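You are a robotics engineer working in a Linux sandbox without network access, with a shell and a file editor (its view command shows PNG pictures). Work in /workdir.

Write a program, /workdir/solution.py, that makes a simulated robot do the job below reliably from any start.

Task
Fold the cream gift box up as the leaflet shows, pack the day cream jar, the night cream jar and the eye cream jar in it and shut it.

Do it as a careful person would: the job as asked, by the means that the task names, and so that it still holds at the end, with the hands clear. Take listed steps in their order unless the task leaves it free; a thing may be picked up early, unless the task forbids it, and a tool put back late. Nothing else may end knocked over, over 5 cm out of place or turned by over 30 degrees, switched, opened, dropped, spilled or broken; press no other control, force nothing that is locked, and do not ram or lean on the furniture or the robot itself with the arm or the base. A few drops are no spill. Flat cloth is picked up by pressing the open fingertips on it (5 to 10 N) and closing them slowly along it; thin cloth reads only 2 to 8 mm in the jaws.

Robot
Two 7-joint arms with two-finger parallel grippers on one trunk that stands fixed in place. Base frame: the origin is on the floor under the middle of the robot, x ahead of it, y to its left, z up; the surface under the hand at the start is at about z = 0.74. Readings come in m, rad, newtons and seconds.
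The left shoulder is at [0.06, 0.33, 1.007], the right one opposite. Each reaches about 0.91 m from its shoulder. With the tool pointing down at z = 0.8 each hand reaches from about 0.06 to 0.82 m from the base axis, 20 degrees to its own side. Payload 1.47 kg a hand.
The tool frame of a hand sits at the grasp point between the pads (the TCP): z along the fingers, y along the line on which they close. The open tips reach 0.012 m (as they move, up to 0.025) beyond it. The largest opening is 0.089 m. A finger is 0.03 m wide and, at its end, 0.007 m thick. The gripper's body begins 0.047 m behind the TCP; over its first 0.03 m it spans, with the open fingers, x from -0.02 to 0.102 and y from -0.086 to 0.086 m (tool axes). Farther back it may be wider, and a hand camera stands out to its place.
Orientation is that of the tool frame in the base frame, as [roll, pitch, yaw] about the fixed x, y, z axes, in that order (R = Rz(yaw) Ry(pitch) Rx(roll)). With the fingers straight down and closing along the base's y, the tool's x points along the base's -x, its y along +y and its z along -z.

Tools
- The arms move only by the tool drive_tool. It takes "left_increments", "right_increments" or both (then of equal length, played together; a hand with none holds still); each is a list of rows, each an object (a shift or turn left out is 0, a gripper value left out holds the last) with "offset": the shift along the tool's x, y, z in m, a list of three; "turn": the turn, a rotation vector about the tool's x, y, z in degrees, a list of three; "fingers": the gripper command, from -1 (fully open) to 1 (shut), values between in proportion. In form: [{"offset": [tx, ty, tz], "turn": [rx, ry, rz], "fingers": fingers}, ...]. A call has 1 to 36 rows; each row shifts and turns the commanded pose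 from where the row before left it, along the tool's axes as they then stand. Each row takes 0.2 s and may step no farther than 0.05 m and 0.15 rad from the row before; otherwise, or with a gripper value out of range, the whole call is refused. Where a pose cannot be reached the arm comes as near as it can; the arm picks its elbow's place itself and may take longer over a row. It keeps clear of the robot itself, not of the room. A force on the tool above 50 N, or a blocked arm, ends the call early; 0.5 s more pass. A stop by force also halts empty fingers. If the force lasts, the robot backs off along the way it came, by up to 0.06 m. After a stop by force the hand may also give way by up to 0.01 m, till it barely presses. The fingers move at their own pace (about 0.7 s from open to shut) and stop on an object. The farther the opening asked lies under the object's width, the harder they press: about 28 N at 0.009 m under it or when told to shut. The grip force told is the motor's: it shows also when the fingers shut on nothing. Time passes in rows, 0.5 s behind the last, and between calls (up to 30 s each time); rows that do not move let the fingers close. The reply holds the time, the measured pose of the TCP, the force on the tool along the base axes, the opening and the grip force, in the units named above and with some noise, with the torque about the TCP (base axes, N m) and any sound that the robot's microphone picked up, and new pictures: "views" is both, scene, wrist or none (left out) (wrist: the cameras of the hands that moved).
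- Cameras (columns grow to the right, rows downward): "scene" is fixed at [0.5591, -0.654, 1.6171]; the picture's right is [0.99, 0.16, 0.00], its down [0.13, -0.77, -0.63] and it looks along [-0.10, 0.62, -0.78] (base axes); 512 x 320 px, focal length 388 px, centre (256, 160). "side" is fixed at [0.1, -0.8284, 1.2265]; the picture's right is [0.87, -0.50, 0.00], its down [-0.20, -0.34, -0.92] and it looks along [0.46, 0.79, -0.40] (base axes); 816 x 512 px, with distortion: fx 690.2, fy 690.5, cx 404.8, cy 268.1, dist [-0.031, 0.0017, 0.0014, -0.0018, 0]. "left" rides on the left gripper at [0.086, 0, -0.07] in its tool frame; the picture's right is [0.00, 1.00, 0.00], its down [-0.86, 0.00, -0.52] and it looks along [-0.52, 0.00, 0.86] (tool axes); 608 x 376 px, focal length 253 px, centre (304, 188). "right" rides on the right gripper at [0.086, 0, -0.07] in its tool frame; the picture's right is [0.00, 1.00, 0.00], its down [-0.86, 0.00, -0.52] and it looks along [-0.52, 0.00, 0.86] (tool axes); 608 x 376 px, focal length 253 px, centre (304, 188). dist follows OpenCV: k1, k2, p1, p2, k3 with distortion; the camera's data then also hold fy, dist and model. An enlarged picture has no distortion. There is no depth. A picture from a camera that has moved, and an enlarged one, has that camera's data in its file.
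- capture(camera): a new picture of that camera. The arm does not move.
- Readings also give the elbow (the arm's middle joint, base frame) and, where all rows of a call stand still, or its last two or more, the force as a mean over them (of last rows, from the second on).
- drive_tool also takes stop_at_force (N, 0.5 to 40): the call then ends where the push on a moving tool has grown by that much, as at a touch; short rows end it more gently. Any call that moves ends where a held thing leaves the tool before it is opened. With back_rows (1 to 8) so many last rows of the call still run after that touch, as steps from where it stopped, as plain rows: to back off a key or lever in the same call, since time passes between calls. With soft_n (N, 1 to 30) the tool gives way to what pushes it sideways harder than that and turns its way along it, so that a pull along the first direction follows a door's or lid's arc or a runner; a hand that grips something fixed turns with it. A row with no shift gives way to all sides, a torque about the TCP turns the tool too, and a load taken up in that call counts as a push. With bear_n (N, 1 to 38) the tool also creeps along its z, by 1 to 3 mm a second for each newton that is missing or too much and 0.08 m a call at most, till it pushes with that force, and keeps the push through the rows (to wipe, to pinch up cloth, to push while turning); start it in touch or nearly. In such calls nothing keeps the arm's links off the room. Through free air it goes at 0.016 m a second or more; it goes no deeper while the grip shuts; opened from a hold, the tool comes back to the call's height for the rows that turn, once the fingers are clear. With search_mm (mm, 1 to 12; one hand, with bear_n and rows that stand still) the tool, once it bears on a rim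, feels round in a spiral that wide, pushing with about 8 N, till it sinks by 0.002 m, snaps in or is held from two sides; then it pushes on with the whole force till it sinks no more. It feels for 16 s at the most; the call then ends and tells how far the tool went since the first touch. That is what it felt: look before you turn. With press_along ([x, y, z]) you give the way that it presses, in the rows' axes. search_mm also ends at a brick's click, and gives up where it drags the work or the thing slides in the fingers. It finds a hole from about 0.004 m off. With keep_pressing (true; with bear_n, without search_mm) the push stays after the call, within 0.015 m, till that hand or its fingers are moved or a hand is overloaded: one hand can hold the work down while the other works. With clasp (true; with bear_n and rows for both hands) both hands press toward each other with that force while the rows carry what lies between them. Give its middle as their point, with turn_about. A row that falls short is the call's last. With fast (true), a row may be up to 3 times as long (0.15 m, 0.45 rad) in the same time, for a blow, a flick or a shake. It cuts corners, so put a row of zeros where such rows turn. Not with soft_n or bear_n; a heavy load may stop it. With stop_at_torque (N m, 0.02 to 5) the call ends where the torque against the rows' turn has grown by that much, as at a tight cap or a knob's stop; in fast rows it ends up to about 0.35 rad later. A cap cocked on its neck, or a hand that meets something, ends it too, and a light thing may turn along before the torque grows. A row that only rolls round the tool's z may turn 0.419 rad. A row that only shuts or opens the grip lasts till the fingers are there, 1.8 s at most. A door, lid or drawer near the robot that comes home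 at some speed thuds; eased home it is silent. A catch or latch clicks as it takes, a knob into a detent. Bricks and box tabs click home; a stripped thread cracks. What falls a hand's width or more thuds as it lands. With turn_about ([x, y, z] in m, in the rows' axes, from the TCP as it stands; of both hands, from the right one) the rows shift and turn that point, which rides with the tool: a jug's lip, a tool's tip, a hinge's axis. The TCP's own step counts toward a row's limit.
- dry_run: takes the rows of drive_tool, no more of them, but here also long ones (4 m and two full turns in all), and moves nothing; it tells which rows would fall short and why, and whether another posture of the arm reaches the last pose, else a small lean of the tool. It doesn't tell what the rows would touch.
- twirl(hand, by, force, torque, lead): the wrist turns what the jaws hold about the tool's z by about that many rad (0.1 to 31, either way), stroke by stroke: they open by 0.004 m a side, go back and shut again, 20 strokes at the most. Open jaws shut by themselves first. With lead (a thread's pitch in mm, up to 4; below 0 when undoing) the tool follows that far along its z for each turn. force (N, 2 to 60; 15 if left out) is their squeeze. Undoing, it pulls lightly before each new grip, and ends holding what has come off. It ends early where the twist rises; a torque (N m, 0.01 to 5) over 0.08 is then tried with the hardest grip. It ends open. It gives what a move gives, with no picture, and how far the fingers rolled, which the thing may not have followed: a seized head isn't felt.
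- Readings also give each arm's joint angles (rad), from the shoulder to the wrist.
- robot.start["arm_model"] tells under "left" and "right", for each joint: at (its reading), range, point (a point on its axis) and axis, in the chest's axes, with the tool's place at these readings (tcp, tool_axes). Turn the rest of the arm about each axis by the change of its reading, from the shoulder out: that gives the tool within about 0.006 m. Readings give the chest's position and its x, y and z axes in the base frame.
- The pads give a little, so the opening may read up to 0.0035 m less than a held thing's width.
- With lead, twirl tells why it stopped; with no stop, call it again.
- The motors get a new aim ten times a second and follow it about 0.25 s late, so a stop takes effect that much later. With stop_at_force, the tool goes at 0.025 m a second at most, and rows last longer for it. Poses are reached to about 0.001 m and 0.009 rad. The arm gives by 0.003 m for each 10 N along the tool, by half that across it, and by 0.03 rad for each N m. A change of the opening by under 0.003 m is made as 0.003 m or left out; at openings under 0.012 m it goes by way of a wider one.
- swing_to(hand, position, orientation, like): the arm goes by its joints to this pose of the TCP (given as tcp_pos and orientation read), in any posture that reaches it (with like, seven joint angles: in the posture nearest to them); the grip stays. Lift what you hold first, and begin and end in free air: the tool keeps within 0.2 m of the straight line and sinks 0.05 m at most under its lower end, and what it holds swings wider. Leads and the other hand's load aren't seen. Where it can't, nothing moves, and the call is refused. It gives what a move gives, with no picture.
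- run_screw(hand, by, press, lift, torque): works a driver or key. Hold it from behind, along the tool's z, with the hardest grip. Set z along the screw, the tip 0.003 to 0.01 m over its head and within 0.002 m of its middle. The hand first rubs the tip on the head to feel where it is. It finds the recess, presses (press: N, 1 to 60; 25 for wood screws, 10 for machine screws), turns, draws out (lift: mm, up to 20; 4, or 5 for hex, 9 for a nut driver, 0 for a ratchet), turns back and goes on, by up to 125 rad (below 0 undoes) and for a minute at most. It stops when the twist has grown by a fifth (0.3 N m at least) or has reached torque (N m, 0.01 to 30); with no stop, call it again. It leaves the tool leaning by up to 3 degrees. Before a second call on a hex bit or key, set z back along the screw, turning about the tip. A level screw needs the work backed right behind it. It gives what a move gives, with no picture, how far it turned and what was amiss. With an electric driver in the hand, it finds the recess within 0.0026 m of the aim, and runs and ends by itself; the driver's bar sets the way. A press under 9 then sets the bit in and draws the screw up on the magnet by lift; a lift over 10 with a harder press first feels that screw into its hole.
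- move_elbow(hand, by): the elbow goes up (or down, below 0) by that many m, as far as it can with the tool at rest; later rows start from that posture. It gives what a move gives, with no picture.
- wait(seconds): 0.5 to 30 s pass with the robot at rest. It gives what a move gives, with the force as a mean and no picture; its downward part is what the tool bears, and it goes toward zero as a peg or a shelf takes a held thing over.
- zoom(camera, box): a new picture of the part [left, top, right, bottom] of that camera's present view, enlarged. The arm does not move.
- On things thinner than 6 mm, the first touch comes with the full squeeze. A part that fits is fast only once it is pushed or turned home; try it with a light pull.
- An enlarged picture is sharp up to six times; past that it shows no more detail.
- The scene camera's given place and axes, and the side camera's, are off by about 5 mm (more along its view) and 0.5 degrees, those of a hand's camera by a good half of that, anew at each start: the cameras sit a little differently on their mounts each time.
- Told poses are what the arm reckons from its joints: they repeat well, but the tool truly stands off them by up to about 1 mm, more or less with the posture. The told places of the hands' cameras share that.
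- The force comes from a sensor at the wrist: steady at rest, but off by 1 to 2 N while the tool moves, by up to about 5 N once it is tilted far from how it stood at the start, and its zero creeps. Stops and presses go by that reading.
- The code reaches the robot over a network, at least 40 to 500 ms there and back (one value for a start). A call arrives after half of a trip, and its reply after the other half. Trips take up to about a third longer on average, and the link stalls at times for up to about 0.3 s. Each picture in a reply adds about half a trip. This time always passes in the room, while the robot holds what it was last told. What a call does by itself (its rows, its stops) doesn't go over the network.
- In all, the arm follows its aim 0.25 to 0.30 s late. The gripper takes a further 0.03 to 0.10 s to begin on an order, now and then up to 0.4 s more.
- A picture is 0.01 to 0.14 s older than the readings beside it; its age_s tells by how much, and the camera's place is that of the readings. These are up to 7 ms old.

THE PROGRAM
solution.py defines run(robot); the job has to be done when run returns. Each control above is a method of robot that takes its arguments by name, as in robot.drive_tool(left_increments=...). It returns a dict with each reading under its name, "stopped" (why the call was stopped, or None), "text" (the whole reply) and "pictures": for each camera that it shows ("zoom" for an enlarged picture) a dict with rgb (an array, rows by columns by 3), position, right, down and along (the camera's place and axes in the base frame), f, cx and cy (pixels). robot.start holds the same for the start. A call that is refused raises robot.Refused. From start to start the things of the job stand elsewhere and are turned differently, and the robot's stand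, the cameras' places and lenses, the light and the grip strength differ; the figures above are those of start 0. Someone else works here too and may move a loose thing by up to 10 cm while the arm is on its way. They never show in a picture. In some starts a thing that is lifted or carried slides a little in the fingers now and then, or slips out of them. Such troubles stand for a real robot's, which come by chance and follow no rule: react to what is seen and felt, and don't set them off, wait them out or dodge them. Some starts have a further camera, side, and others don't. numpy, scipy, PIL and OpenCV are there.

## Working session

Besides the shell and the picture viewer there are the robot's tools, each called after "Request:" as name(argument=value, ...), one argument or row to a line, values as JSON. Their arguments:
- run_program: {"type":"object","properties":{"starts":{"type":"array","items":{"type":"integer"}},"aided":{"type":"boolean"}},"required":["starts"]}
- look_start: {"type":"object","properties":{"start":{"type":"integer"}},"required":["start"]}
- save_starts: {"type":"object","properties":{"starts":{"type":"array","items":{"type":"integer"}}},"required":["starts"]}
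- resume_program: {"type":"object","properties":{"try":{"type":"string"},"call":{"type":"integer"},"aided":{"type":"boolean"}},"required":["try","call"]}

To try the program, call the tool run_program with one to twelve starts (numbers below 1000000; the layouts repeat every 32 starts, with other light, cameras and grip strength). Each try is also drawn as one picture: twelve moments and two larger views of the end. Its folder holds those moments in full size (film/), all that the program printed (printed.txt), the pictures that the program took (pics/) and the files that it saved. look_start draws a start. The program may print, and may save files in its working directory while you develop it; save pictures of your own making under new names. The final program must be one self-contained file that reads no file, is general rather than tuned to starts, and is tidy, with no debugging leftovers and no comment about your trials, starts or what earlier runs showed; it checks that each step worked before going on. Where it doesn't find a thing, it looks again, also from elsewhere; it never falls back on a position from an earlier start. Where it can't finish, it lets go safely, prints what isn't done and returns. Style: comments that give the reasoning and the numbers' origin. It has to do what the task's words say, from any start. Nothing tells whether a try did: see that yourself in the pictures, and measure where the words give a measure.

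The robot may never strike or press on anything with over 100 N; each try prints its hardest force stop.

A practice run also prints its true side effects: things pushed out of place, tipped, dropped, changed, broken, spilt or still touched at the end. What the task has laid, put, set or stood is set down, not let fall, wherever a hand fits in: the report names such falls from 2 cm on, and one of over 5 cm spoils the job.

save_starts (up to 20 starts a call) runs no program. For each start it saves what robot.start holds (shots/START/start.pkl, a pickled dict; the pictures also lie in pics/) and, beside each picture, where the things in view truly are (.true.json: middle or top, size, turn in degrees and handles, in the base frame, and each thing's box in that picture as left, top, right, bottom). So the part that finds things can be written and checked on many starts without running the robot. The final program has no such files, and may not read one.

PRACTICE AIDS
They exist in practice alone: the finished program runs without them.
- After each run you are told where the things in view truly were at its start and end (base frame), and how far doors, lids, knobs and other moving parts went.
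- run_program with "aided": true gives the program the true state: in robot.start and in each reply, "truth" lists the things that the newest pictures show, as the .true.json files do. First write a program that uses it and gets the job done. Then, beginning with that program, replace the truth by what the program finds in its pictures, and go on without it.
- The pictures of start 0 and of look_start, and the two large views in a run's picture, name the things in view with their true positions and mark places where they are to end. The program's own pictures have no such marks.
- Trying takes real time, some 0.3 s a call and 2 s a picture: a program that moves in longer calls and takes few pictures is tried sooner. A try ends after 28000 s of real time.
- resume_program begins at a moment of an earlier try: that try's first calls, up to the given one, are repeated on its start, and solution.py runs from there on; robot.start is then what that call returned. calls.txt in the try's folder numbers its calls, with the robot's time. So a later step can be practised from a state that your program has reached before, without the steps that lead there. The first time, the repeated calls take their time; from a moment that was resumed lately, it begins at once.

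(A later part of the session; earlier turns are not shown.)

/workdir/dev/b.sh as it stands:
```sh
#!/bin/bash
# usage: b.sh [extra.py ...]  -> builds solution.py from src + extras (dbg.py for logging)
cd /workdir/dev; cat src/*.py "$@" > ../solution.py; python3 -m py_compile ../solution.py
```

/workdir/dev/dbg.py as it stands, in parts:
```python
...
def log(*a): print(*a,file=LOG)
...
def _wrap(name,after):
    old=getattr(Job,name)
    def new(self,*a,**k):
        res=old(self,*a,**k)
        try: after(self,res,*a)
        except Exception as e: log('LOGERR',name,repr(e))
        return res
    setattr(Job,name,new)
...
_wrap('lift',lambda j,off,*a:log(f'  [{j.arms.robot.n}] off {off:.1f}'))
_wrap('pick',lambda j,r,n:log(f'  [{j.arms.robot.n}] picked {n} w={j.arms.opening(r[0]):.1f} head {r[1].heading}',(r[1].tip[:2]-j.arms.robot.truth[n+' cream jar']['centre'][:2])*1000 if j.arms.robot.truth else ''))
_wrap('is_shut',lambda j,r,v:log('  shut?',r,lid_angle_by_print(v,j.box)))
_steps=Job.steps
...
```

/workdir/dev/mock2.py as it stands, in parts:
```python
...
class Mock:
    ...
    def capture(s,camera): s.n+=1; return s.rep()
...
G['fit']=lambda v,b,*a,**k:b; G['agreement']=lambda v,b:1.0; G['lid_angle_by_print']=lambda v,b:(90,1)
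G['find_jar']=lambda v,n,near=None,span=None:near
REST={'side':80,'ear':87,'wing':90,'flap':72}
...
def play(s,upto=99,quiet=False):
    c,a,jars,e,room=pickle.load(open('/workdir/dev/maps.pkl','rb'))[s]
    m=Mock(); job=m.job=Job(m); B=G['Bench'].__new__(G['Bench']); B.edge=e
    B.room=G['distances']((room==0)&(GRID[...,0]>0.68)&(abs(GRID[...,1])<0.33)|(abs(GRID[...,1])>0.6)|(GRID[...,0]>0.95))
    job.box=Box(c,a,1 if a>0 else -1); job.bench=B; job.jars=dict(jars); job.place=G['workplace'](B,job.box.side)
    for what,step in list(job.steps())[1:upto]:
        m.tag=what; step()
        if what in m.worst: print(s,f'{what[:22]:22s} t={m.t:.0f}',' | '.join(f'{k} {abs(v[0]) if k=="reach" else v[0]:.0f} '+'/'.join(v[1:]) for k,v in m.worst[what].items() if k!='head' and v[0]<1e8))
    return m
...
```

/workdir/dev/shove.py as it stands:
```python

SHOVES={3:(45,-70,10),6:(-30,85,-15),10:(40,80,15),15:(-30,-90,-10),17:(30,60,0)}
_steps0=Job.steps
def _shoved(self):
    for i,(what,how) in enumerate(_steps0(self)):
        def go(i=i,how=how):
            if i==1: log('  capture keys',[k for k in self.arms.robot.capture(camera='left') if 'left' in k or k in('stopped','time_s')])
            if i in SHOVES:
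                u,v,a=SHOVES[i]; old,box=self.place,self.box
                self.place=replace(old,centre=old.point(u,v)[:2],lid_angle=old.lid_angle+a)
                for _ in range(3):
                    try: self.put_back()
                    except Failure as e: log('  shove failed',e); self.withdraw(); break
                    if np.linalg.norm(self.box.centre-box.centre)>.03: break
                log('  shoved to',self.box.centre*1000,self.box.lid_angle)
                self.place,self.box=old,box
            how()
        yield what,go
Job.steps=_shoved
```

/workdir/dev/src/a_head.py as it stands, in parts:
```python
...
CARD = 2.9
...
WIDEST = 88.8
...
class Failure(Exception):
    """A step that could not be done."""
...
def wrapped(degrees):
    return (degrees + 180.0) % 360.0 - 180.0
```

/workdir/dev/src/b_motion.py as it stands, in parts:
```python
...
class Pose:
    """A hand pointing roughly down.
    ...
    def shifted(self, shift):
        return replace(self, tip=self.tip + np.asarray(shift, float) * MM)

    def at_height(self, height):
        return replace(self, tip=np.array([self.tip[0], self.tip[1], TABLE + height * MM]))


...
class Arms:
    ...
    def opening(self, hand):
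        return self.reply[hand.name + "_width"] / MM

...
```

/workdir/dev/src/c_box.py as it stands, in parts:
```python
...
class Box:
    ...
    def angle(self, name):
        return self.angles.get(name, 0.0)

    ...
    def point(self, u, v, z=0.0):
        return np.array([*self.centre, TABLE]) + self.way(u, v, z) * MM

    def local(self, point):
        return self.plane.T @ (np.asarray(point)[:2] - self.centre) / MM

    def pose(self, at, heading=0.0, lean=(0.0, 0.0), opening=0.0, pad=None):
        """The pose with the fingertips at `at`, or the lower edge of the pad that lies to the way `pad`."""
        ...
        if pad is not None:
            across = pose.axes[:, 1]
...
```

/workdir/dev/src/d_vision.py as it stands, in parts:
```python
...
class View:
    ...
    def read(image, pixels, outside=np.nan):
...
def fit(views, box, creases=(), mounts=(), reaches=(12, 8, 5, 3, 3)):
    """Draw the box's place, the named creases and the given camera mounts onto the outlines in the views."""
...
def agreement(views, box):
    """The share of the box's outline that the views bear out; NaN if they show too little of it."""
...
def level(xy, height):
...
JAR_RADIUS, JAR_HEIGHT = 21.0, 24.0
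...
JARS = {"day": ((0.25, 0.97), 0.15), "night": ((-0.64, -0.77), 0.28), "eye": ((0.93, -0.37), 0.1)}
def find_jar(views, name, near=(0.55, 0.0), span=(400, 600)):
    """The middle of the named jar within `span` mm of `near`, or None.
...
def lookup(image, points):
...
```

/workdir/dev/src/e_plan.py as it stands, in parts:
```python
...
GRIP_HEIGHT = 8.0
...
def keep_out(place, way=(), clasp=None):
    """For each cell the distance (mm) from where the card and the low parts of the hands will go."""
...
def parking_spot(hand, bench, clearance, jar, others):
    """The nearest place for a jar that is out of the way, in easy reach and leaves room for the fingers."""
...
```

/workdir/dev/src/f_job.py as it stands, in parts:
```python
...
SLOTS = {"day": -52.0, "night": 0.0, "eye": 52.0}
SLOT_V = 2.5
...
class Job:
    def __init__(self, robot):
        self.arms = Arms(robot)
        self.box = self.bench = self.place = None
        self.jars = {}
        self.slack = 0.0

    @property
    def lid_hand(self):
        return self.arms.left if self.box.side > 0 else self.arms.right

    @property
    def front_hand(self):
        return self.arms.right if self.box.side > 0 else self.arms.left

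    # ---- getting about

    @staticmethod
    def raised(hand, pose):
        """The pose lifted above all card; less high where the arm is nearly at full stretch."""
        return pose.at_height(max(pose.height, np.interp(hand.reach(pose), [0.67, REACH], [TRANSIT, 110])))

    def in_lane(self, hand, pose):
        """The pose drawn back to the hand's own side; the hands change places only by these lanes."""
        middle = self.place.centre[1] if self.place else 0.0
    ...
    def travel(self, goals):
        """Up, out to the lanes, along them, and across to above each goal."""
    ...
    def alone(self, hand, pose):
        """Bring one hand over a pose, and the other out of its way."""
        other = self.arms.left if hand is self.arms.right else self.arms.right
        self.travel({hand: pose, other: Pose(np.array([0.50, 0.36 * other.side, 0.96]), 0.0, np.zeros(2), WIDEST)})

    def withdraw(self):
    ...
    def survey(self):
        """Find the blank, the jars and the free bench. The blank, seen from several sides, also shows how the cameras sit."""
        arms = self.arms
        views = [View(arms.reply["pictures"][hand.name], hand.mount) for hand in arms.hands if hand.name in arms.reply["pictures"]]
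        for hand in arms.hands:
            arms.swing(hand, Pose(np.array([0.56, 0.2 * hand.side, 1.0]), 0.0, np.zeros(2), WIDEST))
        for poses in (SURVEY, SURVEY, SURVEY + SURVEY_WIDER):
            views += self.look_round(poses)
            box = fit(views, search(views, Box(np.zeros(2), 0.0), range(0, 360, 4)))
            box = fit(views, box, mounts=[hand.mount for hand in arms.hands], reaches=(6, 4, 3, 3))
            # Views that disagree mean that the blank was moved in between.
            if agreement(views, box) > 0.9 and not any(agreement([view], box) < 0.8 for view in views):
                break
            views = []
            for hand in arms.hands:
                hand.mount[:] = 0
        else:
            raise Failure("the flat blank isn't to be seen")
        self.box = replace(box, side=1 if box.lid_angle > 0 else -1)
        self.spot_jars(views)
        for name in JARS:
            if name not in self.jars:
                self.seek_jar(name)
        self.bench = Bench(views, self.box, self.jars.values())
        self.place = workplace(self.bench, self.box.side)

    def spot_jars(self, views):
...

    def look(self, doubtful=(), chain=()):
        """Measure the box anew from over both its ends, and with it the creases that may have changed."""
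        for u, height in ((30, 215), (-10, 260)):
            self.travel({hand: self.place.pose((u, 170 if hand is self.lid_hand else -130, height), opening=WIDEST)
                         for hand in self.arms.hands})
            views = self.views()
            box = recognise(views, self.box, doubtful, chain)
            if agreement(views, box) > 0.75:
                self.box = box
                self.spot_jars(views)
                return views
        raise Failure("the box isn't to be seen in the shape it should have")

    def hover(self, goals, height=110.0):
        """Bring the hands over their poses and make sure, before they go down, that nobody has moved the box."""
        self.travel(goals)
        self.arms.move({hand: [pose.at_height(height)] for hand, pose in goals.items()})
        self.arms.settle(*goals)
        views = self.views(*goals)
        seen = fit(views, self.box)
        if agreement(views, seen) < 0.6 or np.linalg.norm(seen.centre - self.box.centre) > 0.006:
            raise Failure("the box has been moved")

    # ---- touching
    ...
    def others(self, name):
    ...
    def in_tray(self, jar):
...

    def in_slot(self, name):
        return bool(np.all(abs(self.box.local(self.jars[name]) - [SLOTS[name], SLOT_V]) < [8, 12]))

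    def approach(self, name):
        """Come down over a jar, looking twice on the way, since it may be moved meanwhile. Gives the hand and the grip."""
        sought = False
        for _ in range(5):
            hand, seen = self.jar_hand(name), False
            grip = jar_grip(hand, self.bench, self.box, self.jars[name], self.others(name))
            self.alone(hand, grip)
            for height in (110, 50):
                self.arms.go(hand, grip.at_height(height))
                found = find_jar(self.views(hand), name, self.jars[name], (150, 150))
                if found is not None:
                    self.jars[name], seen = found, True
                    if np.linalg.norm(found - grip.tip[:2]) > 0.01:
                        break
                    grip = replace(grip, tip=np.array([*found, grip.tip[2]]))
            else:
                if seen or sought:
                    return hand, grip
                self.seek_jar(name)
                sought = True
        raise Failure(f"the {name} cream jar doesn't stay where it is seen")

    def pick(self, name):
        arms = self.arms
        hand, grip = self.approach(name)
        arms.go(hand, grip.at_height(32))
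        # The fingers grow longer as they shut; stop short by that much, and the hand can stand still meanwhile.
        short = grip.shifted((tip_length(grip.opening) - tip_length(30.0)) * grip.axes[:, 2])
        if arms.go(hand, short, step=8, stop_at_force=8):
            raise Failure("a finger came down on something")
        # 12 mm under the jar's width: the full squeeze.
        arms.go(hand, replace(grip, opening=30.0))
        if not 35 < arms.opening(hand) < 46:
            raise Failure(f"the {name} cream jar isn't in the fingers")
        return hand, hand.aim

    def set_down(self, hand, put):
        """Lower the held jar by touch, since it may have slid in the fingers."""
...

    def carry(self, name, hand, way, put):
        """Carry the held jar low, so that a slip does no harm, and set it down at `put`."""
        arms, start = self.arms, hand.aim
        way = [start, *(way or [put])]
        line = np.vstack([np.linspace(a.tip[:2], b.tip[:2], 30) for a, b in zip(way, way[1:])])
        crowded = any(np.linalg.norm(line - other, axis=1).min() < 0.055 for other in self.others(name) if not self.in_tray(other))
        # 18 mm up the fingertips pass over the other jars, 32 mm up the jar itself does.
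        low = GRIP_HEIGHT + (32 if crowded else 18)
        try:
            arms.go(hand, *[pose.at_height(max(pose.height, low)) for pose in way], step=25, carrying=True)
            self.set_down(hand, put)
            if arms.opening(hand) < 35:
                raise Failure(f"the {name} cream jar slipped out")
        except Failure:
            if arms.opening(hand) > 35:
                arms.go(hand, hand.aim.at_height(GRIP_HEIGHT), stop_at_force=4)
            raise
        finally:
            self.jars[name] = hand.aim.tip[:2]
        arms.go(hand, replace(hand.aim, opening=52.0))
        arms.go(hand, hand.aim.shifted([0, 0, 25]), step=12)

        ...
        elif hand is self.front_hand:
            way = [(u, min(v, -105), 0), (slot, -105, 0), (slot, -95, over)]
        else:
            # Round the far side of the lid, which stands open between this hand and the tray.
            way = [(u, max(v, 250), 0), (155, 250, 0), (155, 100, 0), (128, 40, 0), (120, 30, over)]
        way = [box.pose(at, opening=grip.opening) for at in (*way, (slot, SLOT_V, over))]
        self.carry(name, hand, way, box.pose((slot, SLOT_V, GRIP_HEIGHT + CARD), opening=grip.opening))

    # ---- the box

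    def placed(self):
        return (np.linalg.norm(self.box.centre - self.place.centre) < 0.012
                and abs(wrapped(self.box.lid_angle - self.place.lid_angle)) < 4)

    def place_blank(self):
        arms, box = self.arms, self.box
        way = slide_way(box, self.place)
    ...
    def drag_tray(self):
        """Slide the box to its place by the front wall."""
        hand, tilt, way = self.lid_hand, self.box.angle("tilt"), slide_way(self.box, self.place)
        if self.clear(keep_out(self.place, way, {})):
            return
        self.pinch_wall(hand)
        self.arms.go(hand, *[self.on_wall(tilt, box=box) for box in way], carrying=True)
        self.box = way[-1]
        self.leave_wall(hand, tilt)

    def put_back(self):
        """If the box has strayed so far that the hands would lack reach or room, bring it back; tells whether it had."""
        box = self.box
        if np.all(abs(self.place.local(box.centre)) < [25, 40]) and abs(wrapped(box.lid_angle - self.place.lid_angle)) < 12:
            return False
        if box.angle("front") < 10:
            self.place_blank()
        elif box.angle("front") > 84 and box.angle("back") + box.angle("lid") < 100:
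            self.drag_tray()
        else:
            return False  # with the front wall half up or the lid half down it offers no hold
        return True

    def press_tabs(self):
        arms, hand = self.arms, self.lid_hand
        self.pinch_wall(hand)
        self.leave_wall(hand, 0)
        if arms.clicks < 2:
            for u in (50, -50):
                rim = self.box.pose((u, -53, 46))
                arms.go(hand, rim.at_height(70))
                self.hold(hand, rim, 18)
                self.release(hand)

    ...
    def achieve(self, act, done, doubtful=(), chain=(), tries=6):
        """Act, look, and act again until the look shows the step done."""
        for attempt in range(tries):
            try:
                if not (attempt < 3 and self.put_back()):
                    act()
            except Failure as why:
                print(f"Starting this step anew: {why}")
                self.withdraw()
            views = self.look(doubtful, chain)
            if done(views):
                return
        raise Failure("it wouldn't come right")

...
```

```bash
cd /workdir/dev; python3 - <<'EOF'
p='src/f_job.py'; s=open(p).read()
def rep(a,b,n=1):
    global s
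    assert s.count(a)==n,(a,s.count(a))
    s=s.replace(a,b)
rep('''        self.jars = {}
''','''        self.jars, self.seen = {}, set()
''')
rep('''    # ---- getting about
''','''    def other(self, hand):
        return self.arms.left if hand is self.arms.right else self.arms.right

    # ---- getting about
''')
rep('''        """Bring one hand over a pose, and the other out of its way."""
        other = self.arms.left if hand is self.arms.right else self.arms.right
        self.travel({hand: pose, other: Pose(np.array([0.50, 0.36 * other.side, 0.96]), 0.0, np.zeros(2), WIDEST)})
''','''        """Bring one hand over a pose, and the other aside, to where it has the tray in view."""
        other = self.other(hand)
        aside = Pose(level(self.place.centre + [0.02, 0.29 * other.side], 220), 0.0, np.zeros(2), WIDEST)
        self.travel({hand: pose, other: aside})
''')
rep('''        for name in JARS:
            found = find_jar(views, name)
            if found is not None:
                self.jars[name] = found
''','''        found = {name: jar for name in JARS if (jar := find_jar(views, name)) is not None}
        self.jars.update(found)
        self.seen = set(found)
''')
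rep('''    def look(self, doubtful''','''    def relocate(self, box):
        """The box is there now, and the jars in it have gone along."""
        self.jars.update({name: box.point(*self.box.local(jar))[:2] for name, jar in self.jars.items() if self.in_tray(jar)})
        self.box = box

    def look(self, doubtful''')
rep('''                self.box = box
                self.spot_jars(views)''','''                self.relocate(box)
                self.spot_jars(views)''')
rep('''    def hover(self, goals''','''    def check_unmoved(self, *hands):
        views = self.views(*hands)
        seen = fit(views, self.box)
        if agreement(views, seen) < 0.6 or np.linalg.norm(seen.centre - self.box.centre) > 0.006:
            raise Failure("the box has been moved")

    def hover(self, goals''')
rep('''        views = self.views(*goals)
        seen = fit(views, self.box)
        if agreement(views, seen) < 0.6 or np.linalg.norm(seen.centre - self.box.centre) > 0.006:
            raise Failure("the box has been moved")
''','''        self.check_unmoved(*goals)
''')
rep('''        self.box = way[-1]
''','''        self.relocate(way[-1])
''')
rep('''    def in_slot(self, name):
        return bool(np.all(abs(self.box.local(self.jars[name]) - [SLOTS[name], SLOT_V]) < [8, 12]))
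''','''    def unpacked(self):
        """The jars that the last look didn't show in their slots."""
        return [name for name, slot in SLOTS.items()
                if name not in self.seen or np.any(abs(self.box.local(self.jars[name]) - [slot, SLOT_V]) > [8, 12])]
''')
a=s.index('    def carry(self'); b=s.index('    # ---- the box')
s=s[:a]+'''    def carry(self, name, hand, way, put, hop=()):
        """Carry the held jar low along `way`, so that a slip does no harm, and set it down at `put`.

        `hop` leads over a wall of the box. If the box has gone or the place is taken, the jar is brought back.
        """
        arms, start = self.arms, hand.aim
        way = [start, *way]
        line = np.vstack([np.linspace(a.tip[:2], b.tip[:2], 30) for a, b in zip(way, way[1:])])
        crowded = any(np.linalg.norm(line - other, axis=1).min() < 0.055 for other in self.others(name) if not self.in_tray(other))
        # 18 mm up the fingertips pass over the other jars, 32 mm up the jar itself does.
        way = [pose.at_height(GRIP_HEIGHT + (32 if crowded else 18)) for pose in way]
        try:
            arms.go(hand, *way, step=25, carrying=True)
            if hop:
                self.check_unmoved(self.other(hand))
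                way += hop
                arms.go(hand, *hop, step=25, carrying=True)
            self.set_down(hand, put)
            if arms.opening(hand) < 35:
                raise Failure(f"the {name} cream jar slipped out")
        except Failure:
            if arms.opening(hand) > 35:
                arms.go(hand, *reversed(way), step=25, carrying=True)
                self.set_down(hand, start)
            raise
        finally:
            self.jars[name] = hand.aim.tip[:2]
        arms.go(hand, replace(hand.aim, opening=52.0))
        arms.go(hand, hand.aim.shifted([0, 0, 25]), step=12)

    def park(self, name, hand, clearance):
        spot = parking_spot(hand, self.bench, clearance, self.jars[name], self.others(name))
        put = replace(hand.aim, tip=np.array([*spot, hand.aim.tip[2]]))
        self.carry(name, hand, [put], put)

    def clear(self, clearance):
        """Set aside the jars that stand in the way; tells whether there were any."""
        cramped = [name for name, jar in self.jars.items() if lookup(clearance, jar) < JAR_RADIUS + 10 and not self.in_tray(jar)]
        for name in sorted(cramped, key=lambda name: -abs(self.jars[name][1])):
            self.park(name, self.pick(name), clearance)
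        return bool(cramped)

    def pack(self):
        name = self.unpacked()[0]
        hand = self.pick(name)
        if hand.aim.lean.any():
            # Taken with a pitched hand it would go in askew: bring it nearer first.
            return self.park(name, hand, keep_out(self.box))
        self.check_unmoved(self.other(hand))
        # The walls are 46 mm high; the jar rises only beside them, and clears them by 6 mm.
        (u, v), slot, over = self.box.local(self.jars[name]), SLOTS[name], GRIP_HEIGHT + 52
        if self.in_tray(self.jars[name]):
            way, rise = [(u, v)], (u, v)
        elif hand is self.front_hand:
            way, rise = [(u, min(v, -105)), (slot, -105)], (slot, -95)
        else:
            # Round the far side of the lid, which stands open between this hand and the tray.
            way, rise = [(u, max(v, 250)), (155, 250), (155, 100), (128, 40)], (120, 30)
        *way, rise, above, put = [self.box.pose(at, opening=hand.aim.opening)
                                  for at in (*way, (*rise, over), (slot, SLOT_V, over), (slot, SLOT_V, GRIP_HEIGHT + CARD))]
        self.carry(name, hand, way, put, [rise, above])

'''+s[b:]
rep('''        return hand, hand.aim
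''','''        return hand
''')
rep('''        for name in JARS:
            yield f"pack the {name} cream jar", lambda name=name: achieve(lambda: self.pack(name), lambda _: self.in_slot(name), tries=7)
''','''        yield "pack the three jars", lambda: achieve(self.pack, lambda _: not self.unpacked(), tries=14)
''')
rep('''        for attempt in range(tries):
            try:
                if not (attempt < 3 and self.put_back()):
                    act()
''','''        returns = 0
        for _ in range(tries):
            try:
                if returns < 3 and (put_back := self.way_back()):
                    returns += 1
                    put_back()
                else:
                    act()
''')
a=s.index('    def put_back(self'); b=s.index('    def press_tabs')
s=s[:a]+'''    def way_back(self):
        """The step that brings the box back, if it has strayed so far that the hands would lack reach or room.

        With the front wall half up or the lid half down it offers no hold, and is worked on where it lies.
        """
        box = self.box
        if np.any(abs(self.place.local(box.centre)) > [25, 40]) or abs(wrapped(box.lid_angle - self.place.lid_angle)) > 12:
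            if box.angle("front") < 10:
                return self.place_blank
            if box.angle("front") > 84 and box.angle("lid") < 15:
                return self.drag_tray
        return None

'''+s[b:]
open(p,'w').write(s)
p='dbg.py'; s=open(p).read()
rep("""w={j.arms.opening(r[0]):.1f} head {r[1].heading}',(r[1].tip[:2]""","""w={j.arms.opening(r):.1f} head {r.aim.heading}',(r.aim.tip[:2]""")
rep("_wrap('is_shut'","""def _cu(self,*hands):
    views=self.views(*hands); seen=fit(views,self.box); ag=agreement(views,seen); d=np.linalg.norm(seen.centre-self.box.centre)*1000
    if not(ag>.85 and d<3): log(f'  [{self.arms.robot.n}] unmoved? agree {ag:.2f} d {d:.1f}')
    if ag<.6 or d>6: raise Failure('the box has been moved')
Job.check_unmoved=_cu
_wrap('is_shut'""")
open(p,'w').write(s)
p='shove.py'; s=open(p).read()
rep("SHOVES={3:(45,-70,10),6:(-30,85,-15),10:(40,80,15),15:(-30,-90,-10),17:(30,60,0)}","SHOVES={14:(-30,-90,-10)}")
rep("            if i==1: log('  capture keys',[k for k in self.arms.robot.capture(camera='left') if 'left' in k or k in('stopped','time_s')])\n","")
rep("self.put_back()","self.way_back()()")
open(p,'w').write(s)
p='sumlog.py'; s=open(p).read()
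s=s.replace("12,17)","12,15)")
open(p,'w').write(s)
p='mock2.py'; s=open(p).read()
s=s.replace("G['find_jar']=lambda v,n,near=None,span=None:near","G['find_jar']=lambda v,n,near=None,span=None:near if near is not None else JOB[0].jars[n]\nJOB=[0]").replace("job=m.job=Job(m);","job=m.job=JOB[0]=Job(m);")
open(p,'w').write(s)
EOF
python3 --version; python3 mock2.py 99 46 | tail -5 | cut -c1-170;  python3 mock2.py 99 50 | tail -4 | cut -c1-170; ./b.sh shove.py dbg.py
```

```text
Python 3.13.15
46 fold the lid flap      t=592 hands 14 knuckle1/knuckle-1/275 | table 29 left/carrier-1 | card 12 right/body/rim/270 | reach 622 right/283
46 set the tray down      t=617 hands 93 knuckle1/knuckle-1/300 | table 54 left/carrier-1 | card -12 left/knuckle-1/front/297 | reach 678 left/300
46 pack the three jars    t=698 hands 127 knuckle1/knuckle-1/352 | table 45 right/carrier-1 | card 3 left/carrier1/rim/315 | reach 710 left/311
46 shut the lid           t=741 hands 45 rib1/plate-1/368 | table 52 right/knuckle1 | card -31 left/body/flap/370 | reach 603 left/373
[[10.0, -219.0], [136.0, -84.0], [156.0, 10.0], [142.0, 170.0], [10.0, 286.0], [-10.0, 286.0], [-142.0, 170.0], [-156.0, -6.0], [-136.0, -84.0], [-10.0, -219.0]]
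Traceback (most recent call last):
  File "/workdir/dev/mock2.py", line 103, in <module>
    for s in sys.argv[2:]: play(int(s),upto)
                           ~~~~^^^^^^^^^^^^^
  File "/workdir/dev/mock2.py", line 93, in play
    c,a,jars,e,room=pickle.load(open('/workdir/dev/maps.pkl','rb'))[s]
                    ~~~~~~~~~~~~~~~~~~~~~~~~~~~~~~~~~~~~~~~~~~~~~~~^^^
KeyError: 50
```

```bash
cd /workdir/dev; cat b.sh; wc -l src/*.py; ls; ls /workdir | head -50
```

```text
#!/bin/bash
# usage: b.sh [extra.py ...]  -> builds solution.py from src + extras (dbg.py for logging)
cd /workdir/dev; cat src/*.py "$@" > ../solution.py; python3 -m py_compile ../solution.py
   36 src/a_head.py
  173 src/b_motion.py
   98 src/c_box.py
  328 src/d_vision.py
  118 src/e_plan.py
  705 src/f_job.py
 1458 total
b.sh
dbg.py
devlib.py
e1.py
e2.py
e3.py
e4.py
e5.py
e6.py
e7.py
f1.py
f2.py
f3.py
f4.py
f5.py
f6.py
f7.py
jarv.py
lay.py
lib0.py
maps.pkl
mock.py
mock2.py
mont.py
probe_lid.py
probe_lid2.py
probe_roll.py
probe_roll2.py
pt1.py
rect.py
rs.sh
shove.py
src
src_bak034
stat1.py
steps.py
sumlog.py
survey.pkl
vlib.py
vt1.py
vt10.py
vt11.py
vt2.py
vt3.py
vt4.py
vt5.py
vt6.py
vt7.py
vt8.py
vt9.py
__pycache__
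dev
pics
runs
shots
solution.py
start0
```

```bash
cd /workdir/dev; cat src/a_head.py src/b_motion.py
```

```text
import itertools
import math
import re
from dataclasses import dataclass, field, replace

import cv2
import numpy as np
from scipy.optimize import least_squares
from scipy.spatial.transform import Rotation

MM = 0.001
TABLE = 0.740
CARD = 2.9
MID = CARD / 2
WIDEST = 88.8
MOST_ROWS = 36


class Failure(Exception):
    """A step that could not be done."""


def turn_of(rotvec):
    return cv2.Rodrigues(np.asarray(rotvec, float))[0]


def rotvec_of(matrix):
    return Rotation.from_matrix(matrix).as_rotvec()


def polar(degrees):
    return np.array([math.cos(math.radians(degrees)), math.sin(math.radians(degrees))])


def wrapped(degrees):
    return (degrees + 180.0) % 360.0 - 180.0


def tip_length(opening):
    """How far the fingertips stand out beyond the TCP (mm); the linkage draws them back as it opens."""
    return float(np.interp(opening, [0, 22, 44, 60, 75, WIDEST], [24.3, 24.7, 23.5, 20.8, 17.0, 12.3]))


@dataclass
class Pose:
    """A hand pointing roughly down.

    tip      the point midway between the fingertips (base frame, m)
    heading  the way to which the hand's camera stands out (degrees from the base's x)
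    lean     the way to which the gripper's body leans, times the angle (degrees)
    opening  between the pads (mm)
    """
    tip: np.ndarray
    heading: float
    lean: np.ndarray
    opening: float

    @property
    def axes(self):
        lean, heading = np.radians(self.lean), math.radians(self.heading)
        return turn_of([-lean[1], lean[0], 0.0]) @ turn_of([0.0, 0.0, heading]) @ np.diag([1.0, -1.0, -1.0])

    @property
    def tcp(self):
        return self.tip - self.axes[:, 2] * tip_length(self.opening) * MM

    @property
    def height(self):
        return (self.tip[2] - TABLE) / MM

    def toward(self, other, share):
        return Pose(*(a + (b - a) * share for a, b in zip(vars(self).values(), vars(other).values())))

    def shifted(self, shift):
        return replace(self, tip=self.tip + np.asarray(shift, float) * MM)

    def at_height(self, height):
        return replace(self, tip=np.array([self.tip[0], self.tip[1], TABLE + height * MM]))


class Hand:
    def __init__(self, name, side):
        self.name, self.side = name, side
        self.shoulder = np.array([0.06, 0.33 * side])
        self.aim = None
        self.mount = np.zeros(6)
        self.unload = np.zeros(3)

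    def reach(self, pose):
        wrist = pose.tip - pose.axes[:, 2] * 0.27
        return float(np.linalg.norm(wrist[:2] - self.shoulder))


class Arms:
    def __init__(self, robot):
        self.robot = robot
        self.reply = robot.start
        self.left, self.right = Hand("left", 1), Hand("right", -1)
        self.hands = (self.left, self.right)
        self.clicks = 0
        for hand in self.hands:
            hand.aim = self.measured(hand)

    def measured(self, hand):
        axes = Rotation.from_euler("xyz", self.reply[hand.name + "_orientation"]).as_matrix()
        opening = self.opening(hand) if hand.aim is None else hand.aim.opening
        up = -axes[:, 2]
        lean = up[:2] / max(np.linalg.norm(up[:2]), 1e-9) * math.acos(min(up[2], 1.0))
        ahead = turn_of([lean[1], -lean[0], 0.0]) @ axes[:, 0]
        middle = -40.0 * hand.side
        heading = middle + wrapped(math.degrees(math.atan2(ahead[1], ahead[0])) - middle)
        tip = np.array(self.reply[hand.name + "_tcp_pos"]) + axes[:, 2] * tip_length(opening) * MM
        return Pose(tip, heading, np.degrees(lean), opening)

    def opening(self, hand):
        return self.reply[hand.name + "_width"] / MM

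    def force(self, hand):
        return np.array(self.reply[hand.name + "_force"], float)

    def trust_readings(self, *hands):
        for hand in hands:
            hand.aim = self.measured(hand)

    @staticmethod
    def _steps(start, way, step, turn):
        poses = []
        for goal in way:
            swing = abs(goal.heading - start.heading) + np.linalg.norm(goal.lean - start.lean)
            shift = max(np.linalg.norm(goal.tip - start.tip), np.linalg.norm(goal.tcp - start.tcp)) / MM
            count = max(1, math.ceil(shift / step - 1e-6), math.ceil(swing / turn - 1e-6))
            poses += [start.toward(goal, (i + 1) / count) for i in range(count)]
            start = goal
        return poses

    @staticmethod
    def _rows(hand, poses):
        rows = []
        for pose in poses:
            axes = hand.aim.axes
            rows.append({"offset": (axes.T @ (pose.tcp - hand.aim.tcp)).tolist(),
                         "turn": np.degrees(rotvec_of(axes.T @ pose.axes)).tolist()})
            if abs(pose.opening - hand.aim.opening) > 1e-6:
                rows[-1]["fingers"] = float(np.clip(1 - 2 * pose.opening / WIDEST, -1, 1))
            hand.aim = pose
        return rows

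    def _call(self, tool, **arguments):
        try:
            self.reply = {**self.reply, **getattr(self.robot, tool)(**arguments)}
        except self.robot.Refused as refusal:
            self.trust_readings(*self.hands)
            raise Failure(f"the robot refused a move ({refusal})") from refusal
        self.clicks += "".join(re.findall(r"heard:.*", self.reply["text"])).count("click")
        return self.reply

    def move(self, ways, step=40.0, turn=8.0, carrying=False, **options):
        """Drive each hand through its poses, by at most `step` mm and `turn` degrees a row.

        Tells whether the touch that stop_at_force asks for ended the move; any other stop is a Failure.
        """
        setbacks = 0
        while all(ways.values()):
            plans = {hand: self._steps(hand.aim, way, step, turn) for hand, way in ways.items()}
            count = max(map(len, plans.values()))
            plans = {hand: plan + plan[-1:] * (count - len(plan)) for hand, plan in plans.items()}
            played = min(count, MOST_ROWS)
            rows = {hand.name + "_increments": self._rows(hand, plan[:played]) for hand, plan in plans.items()}
            reply = self._call("drive_tool", **rows, **options)
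            stopped = reply["stopped"] or ""
            trouble = stopped or "".join(re.findall(r"out of reach.*", reply["text"]))
            if trouble:
                # The call ended at that row, and the next one starts from where the hands really are.
                row = re.search(r"row (\d+)", trouble)
                played = min(int(row.group(1)), played) if row else 1
                for hand, plan in plans.items():
                    hand.aim = plan[played - 1]
                self.trust_readings(*plans)
                lost = "left the tool" in stopped
                if stopped and not lost and "stop_at_force" in options:
                    return True
                # Card that brushes both pads and slides off counts as a lost load, and a row just out of
                # reach only cuts a corner: neither is a reason to give up, unless it goes on and on.
                setbacks += 1
                if setbacks > 8 or (carrying if lost else stopped):
                    raise Failure(trouble)
                played -= lost  # the hand lags, so it hasn't got to the end of that row
            ways = {hand: plan[played:] for hand, plan in plans.items()}
        return False

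    def go(self, hand, *way, **options):
        return self.move({hand: way}, **options)

    def swing(self, hand, pose):
        """Go to a pose by the joints, into a posture with the elbow up and the wrist in the middle of its range."""
        self._call("swing_to", hand=hand.name, position=pose.tcp.tolist(), like=[0.25, 0.15, 0, 1.9, 0, 1.7, 0.25],
                   orientation=Rotation.from_matrix(pose.axes).as_euler("xyz").tolist())
        self.trust_readings(hand)

    def wait(self, seconds):
        self._call("wait", seconds=seconds)

    def settle(self, *hands):
        """In free air a hand comes to rest on its commanded pose, which clears any error in the reckoning."""
        self.wait(0.5)
        self.trust_readings(*hands)

    def picture(self, hand):
        return self._call("capture", camera=hand.name)["pictures"][hand.name]
```

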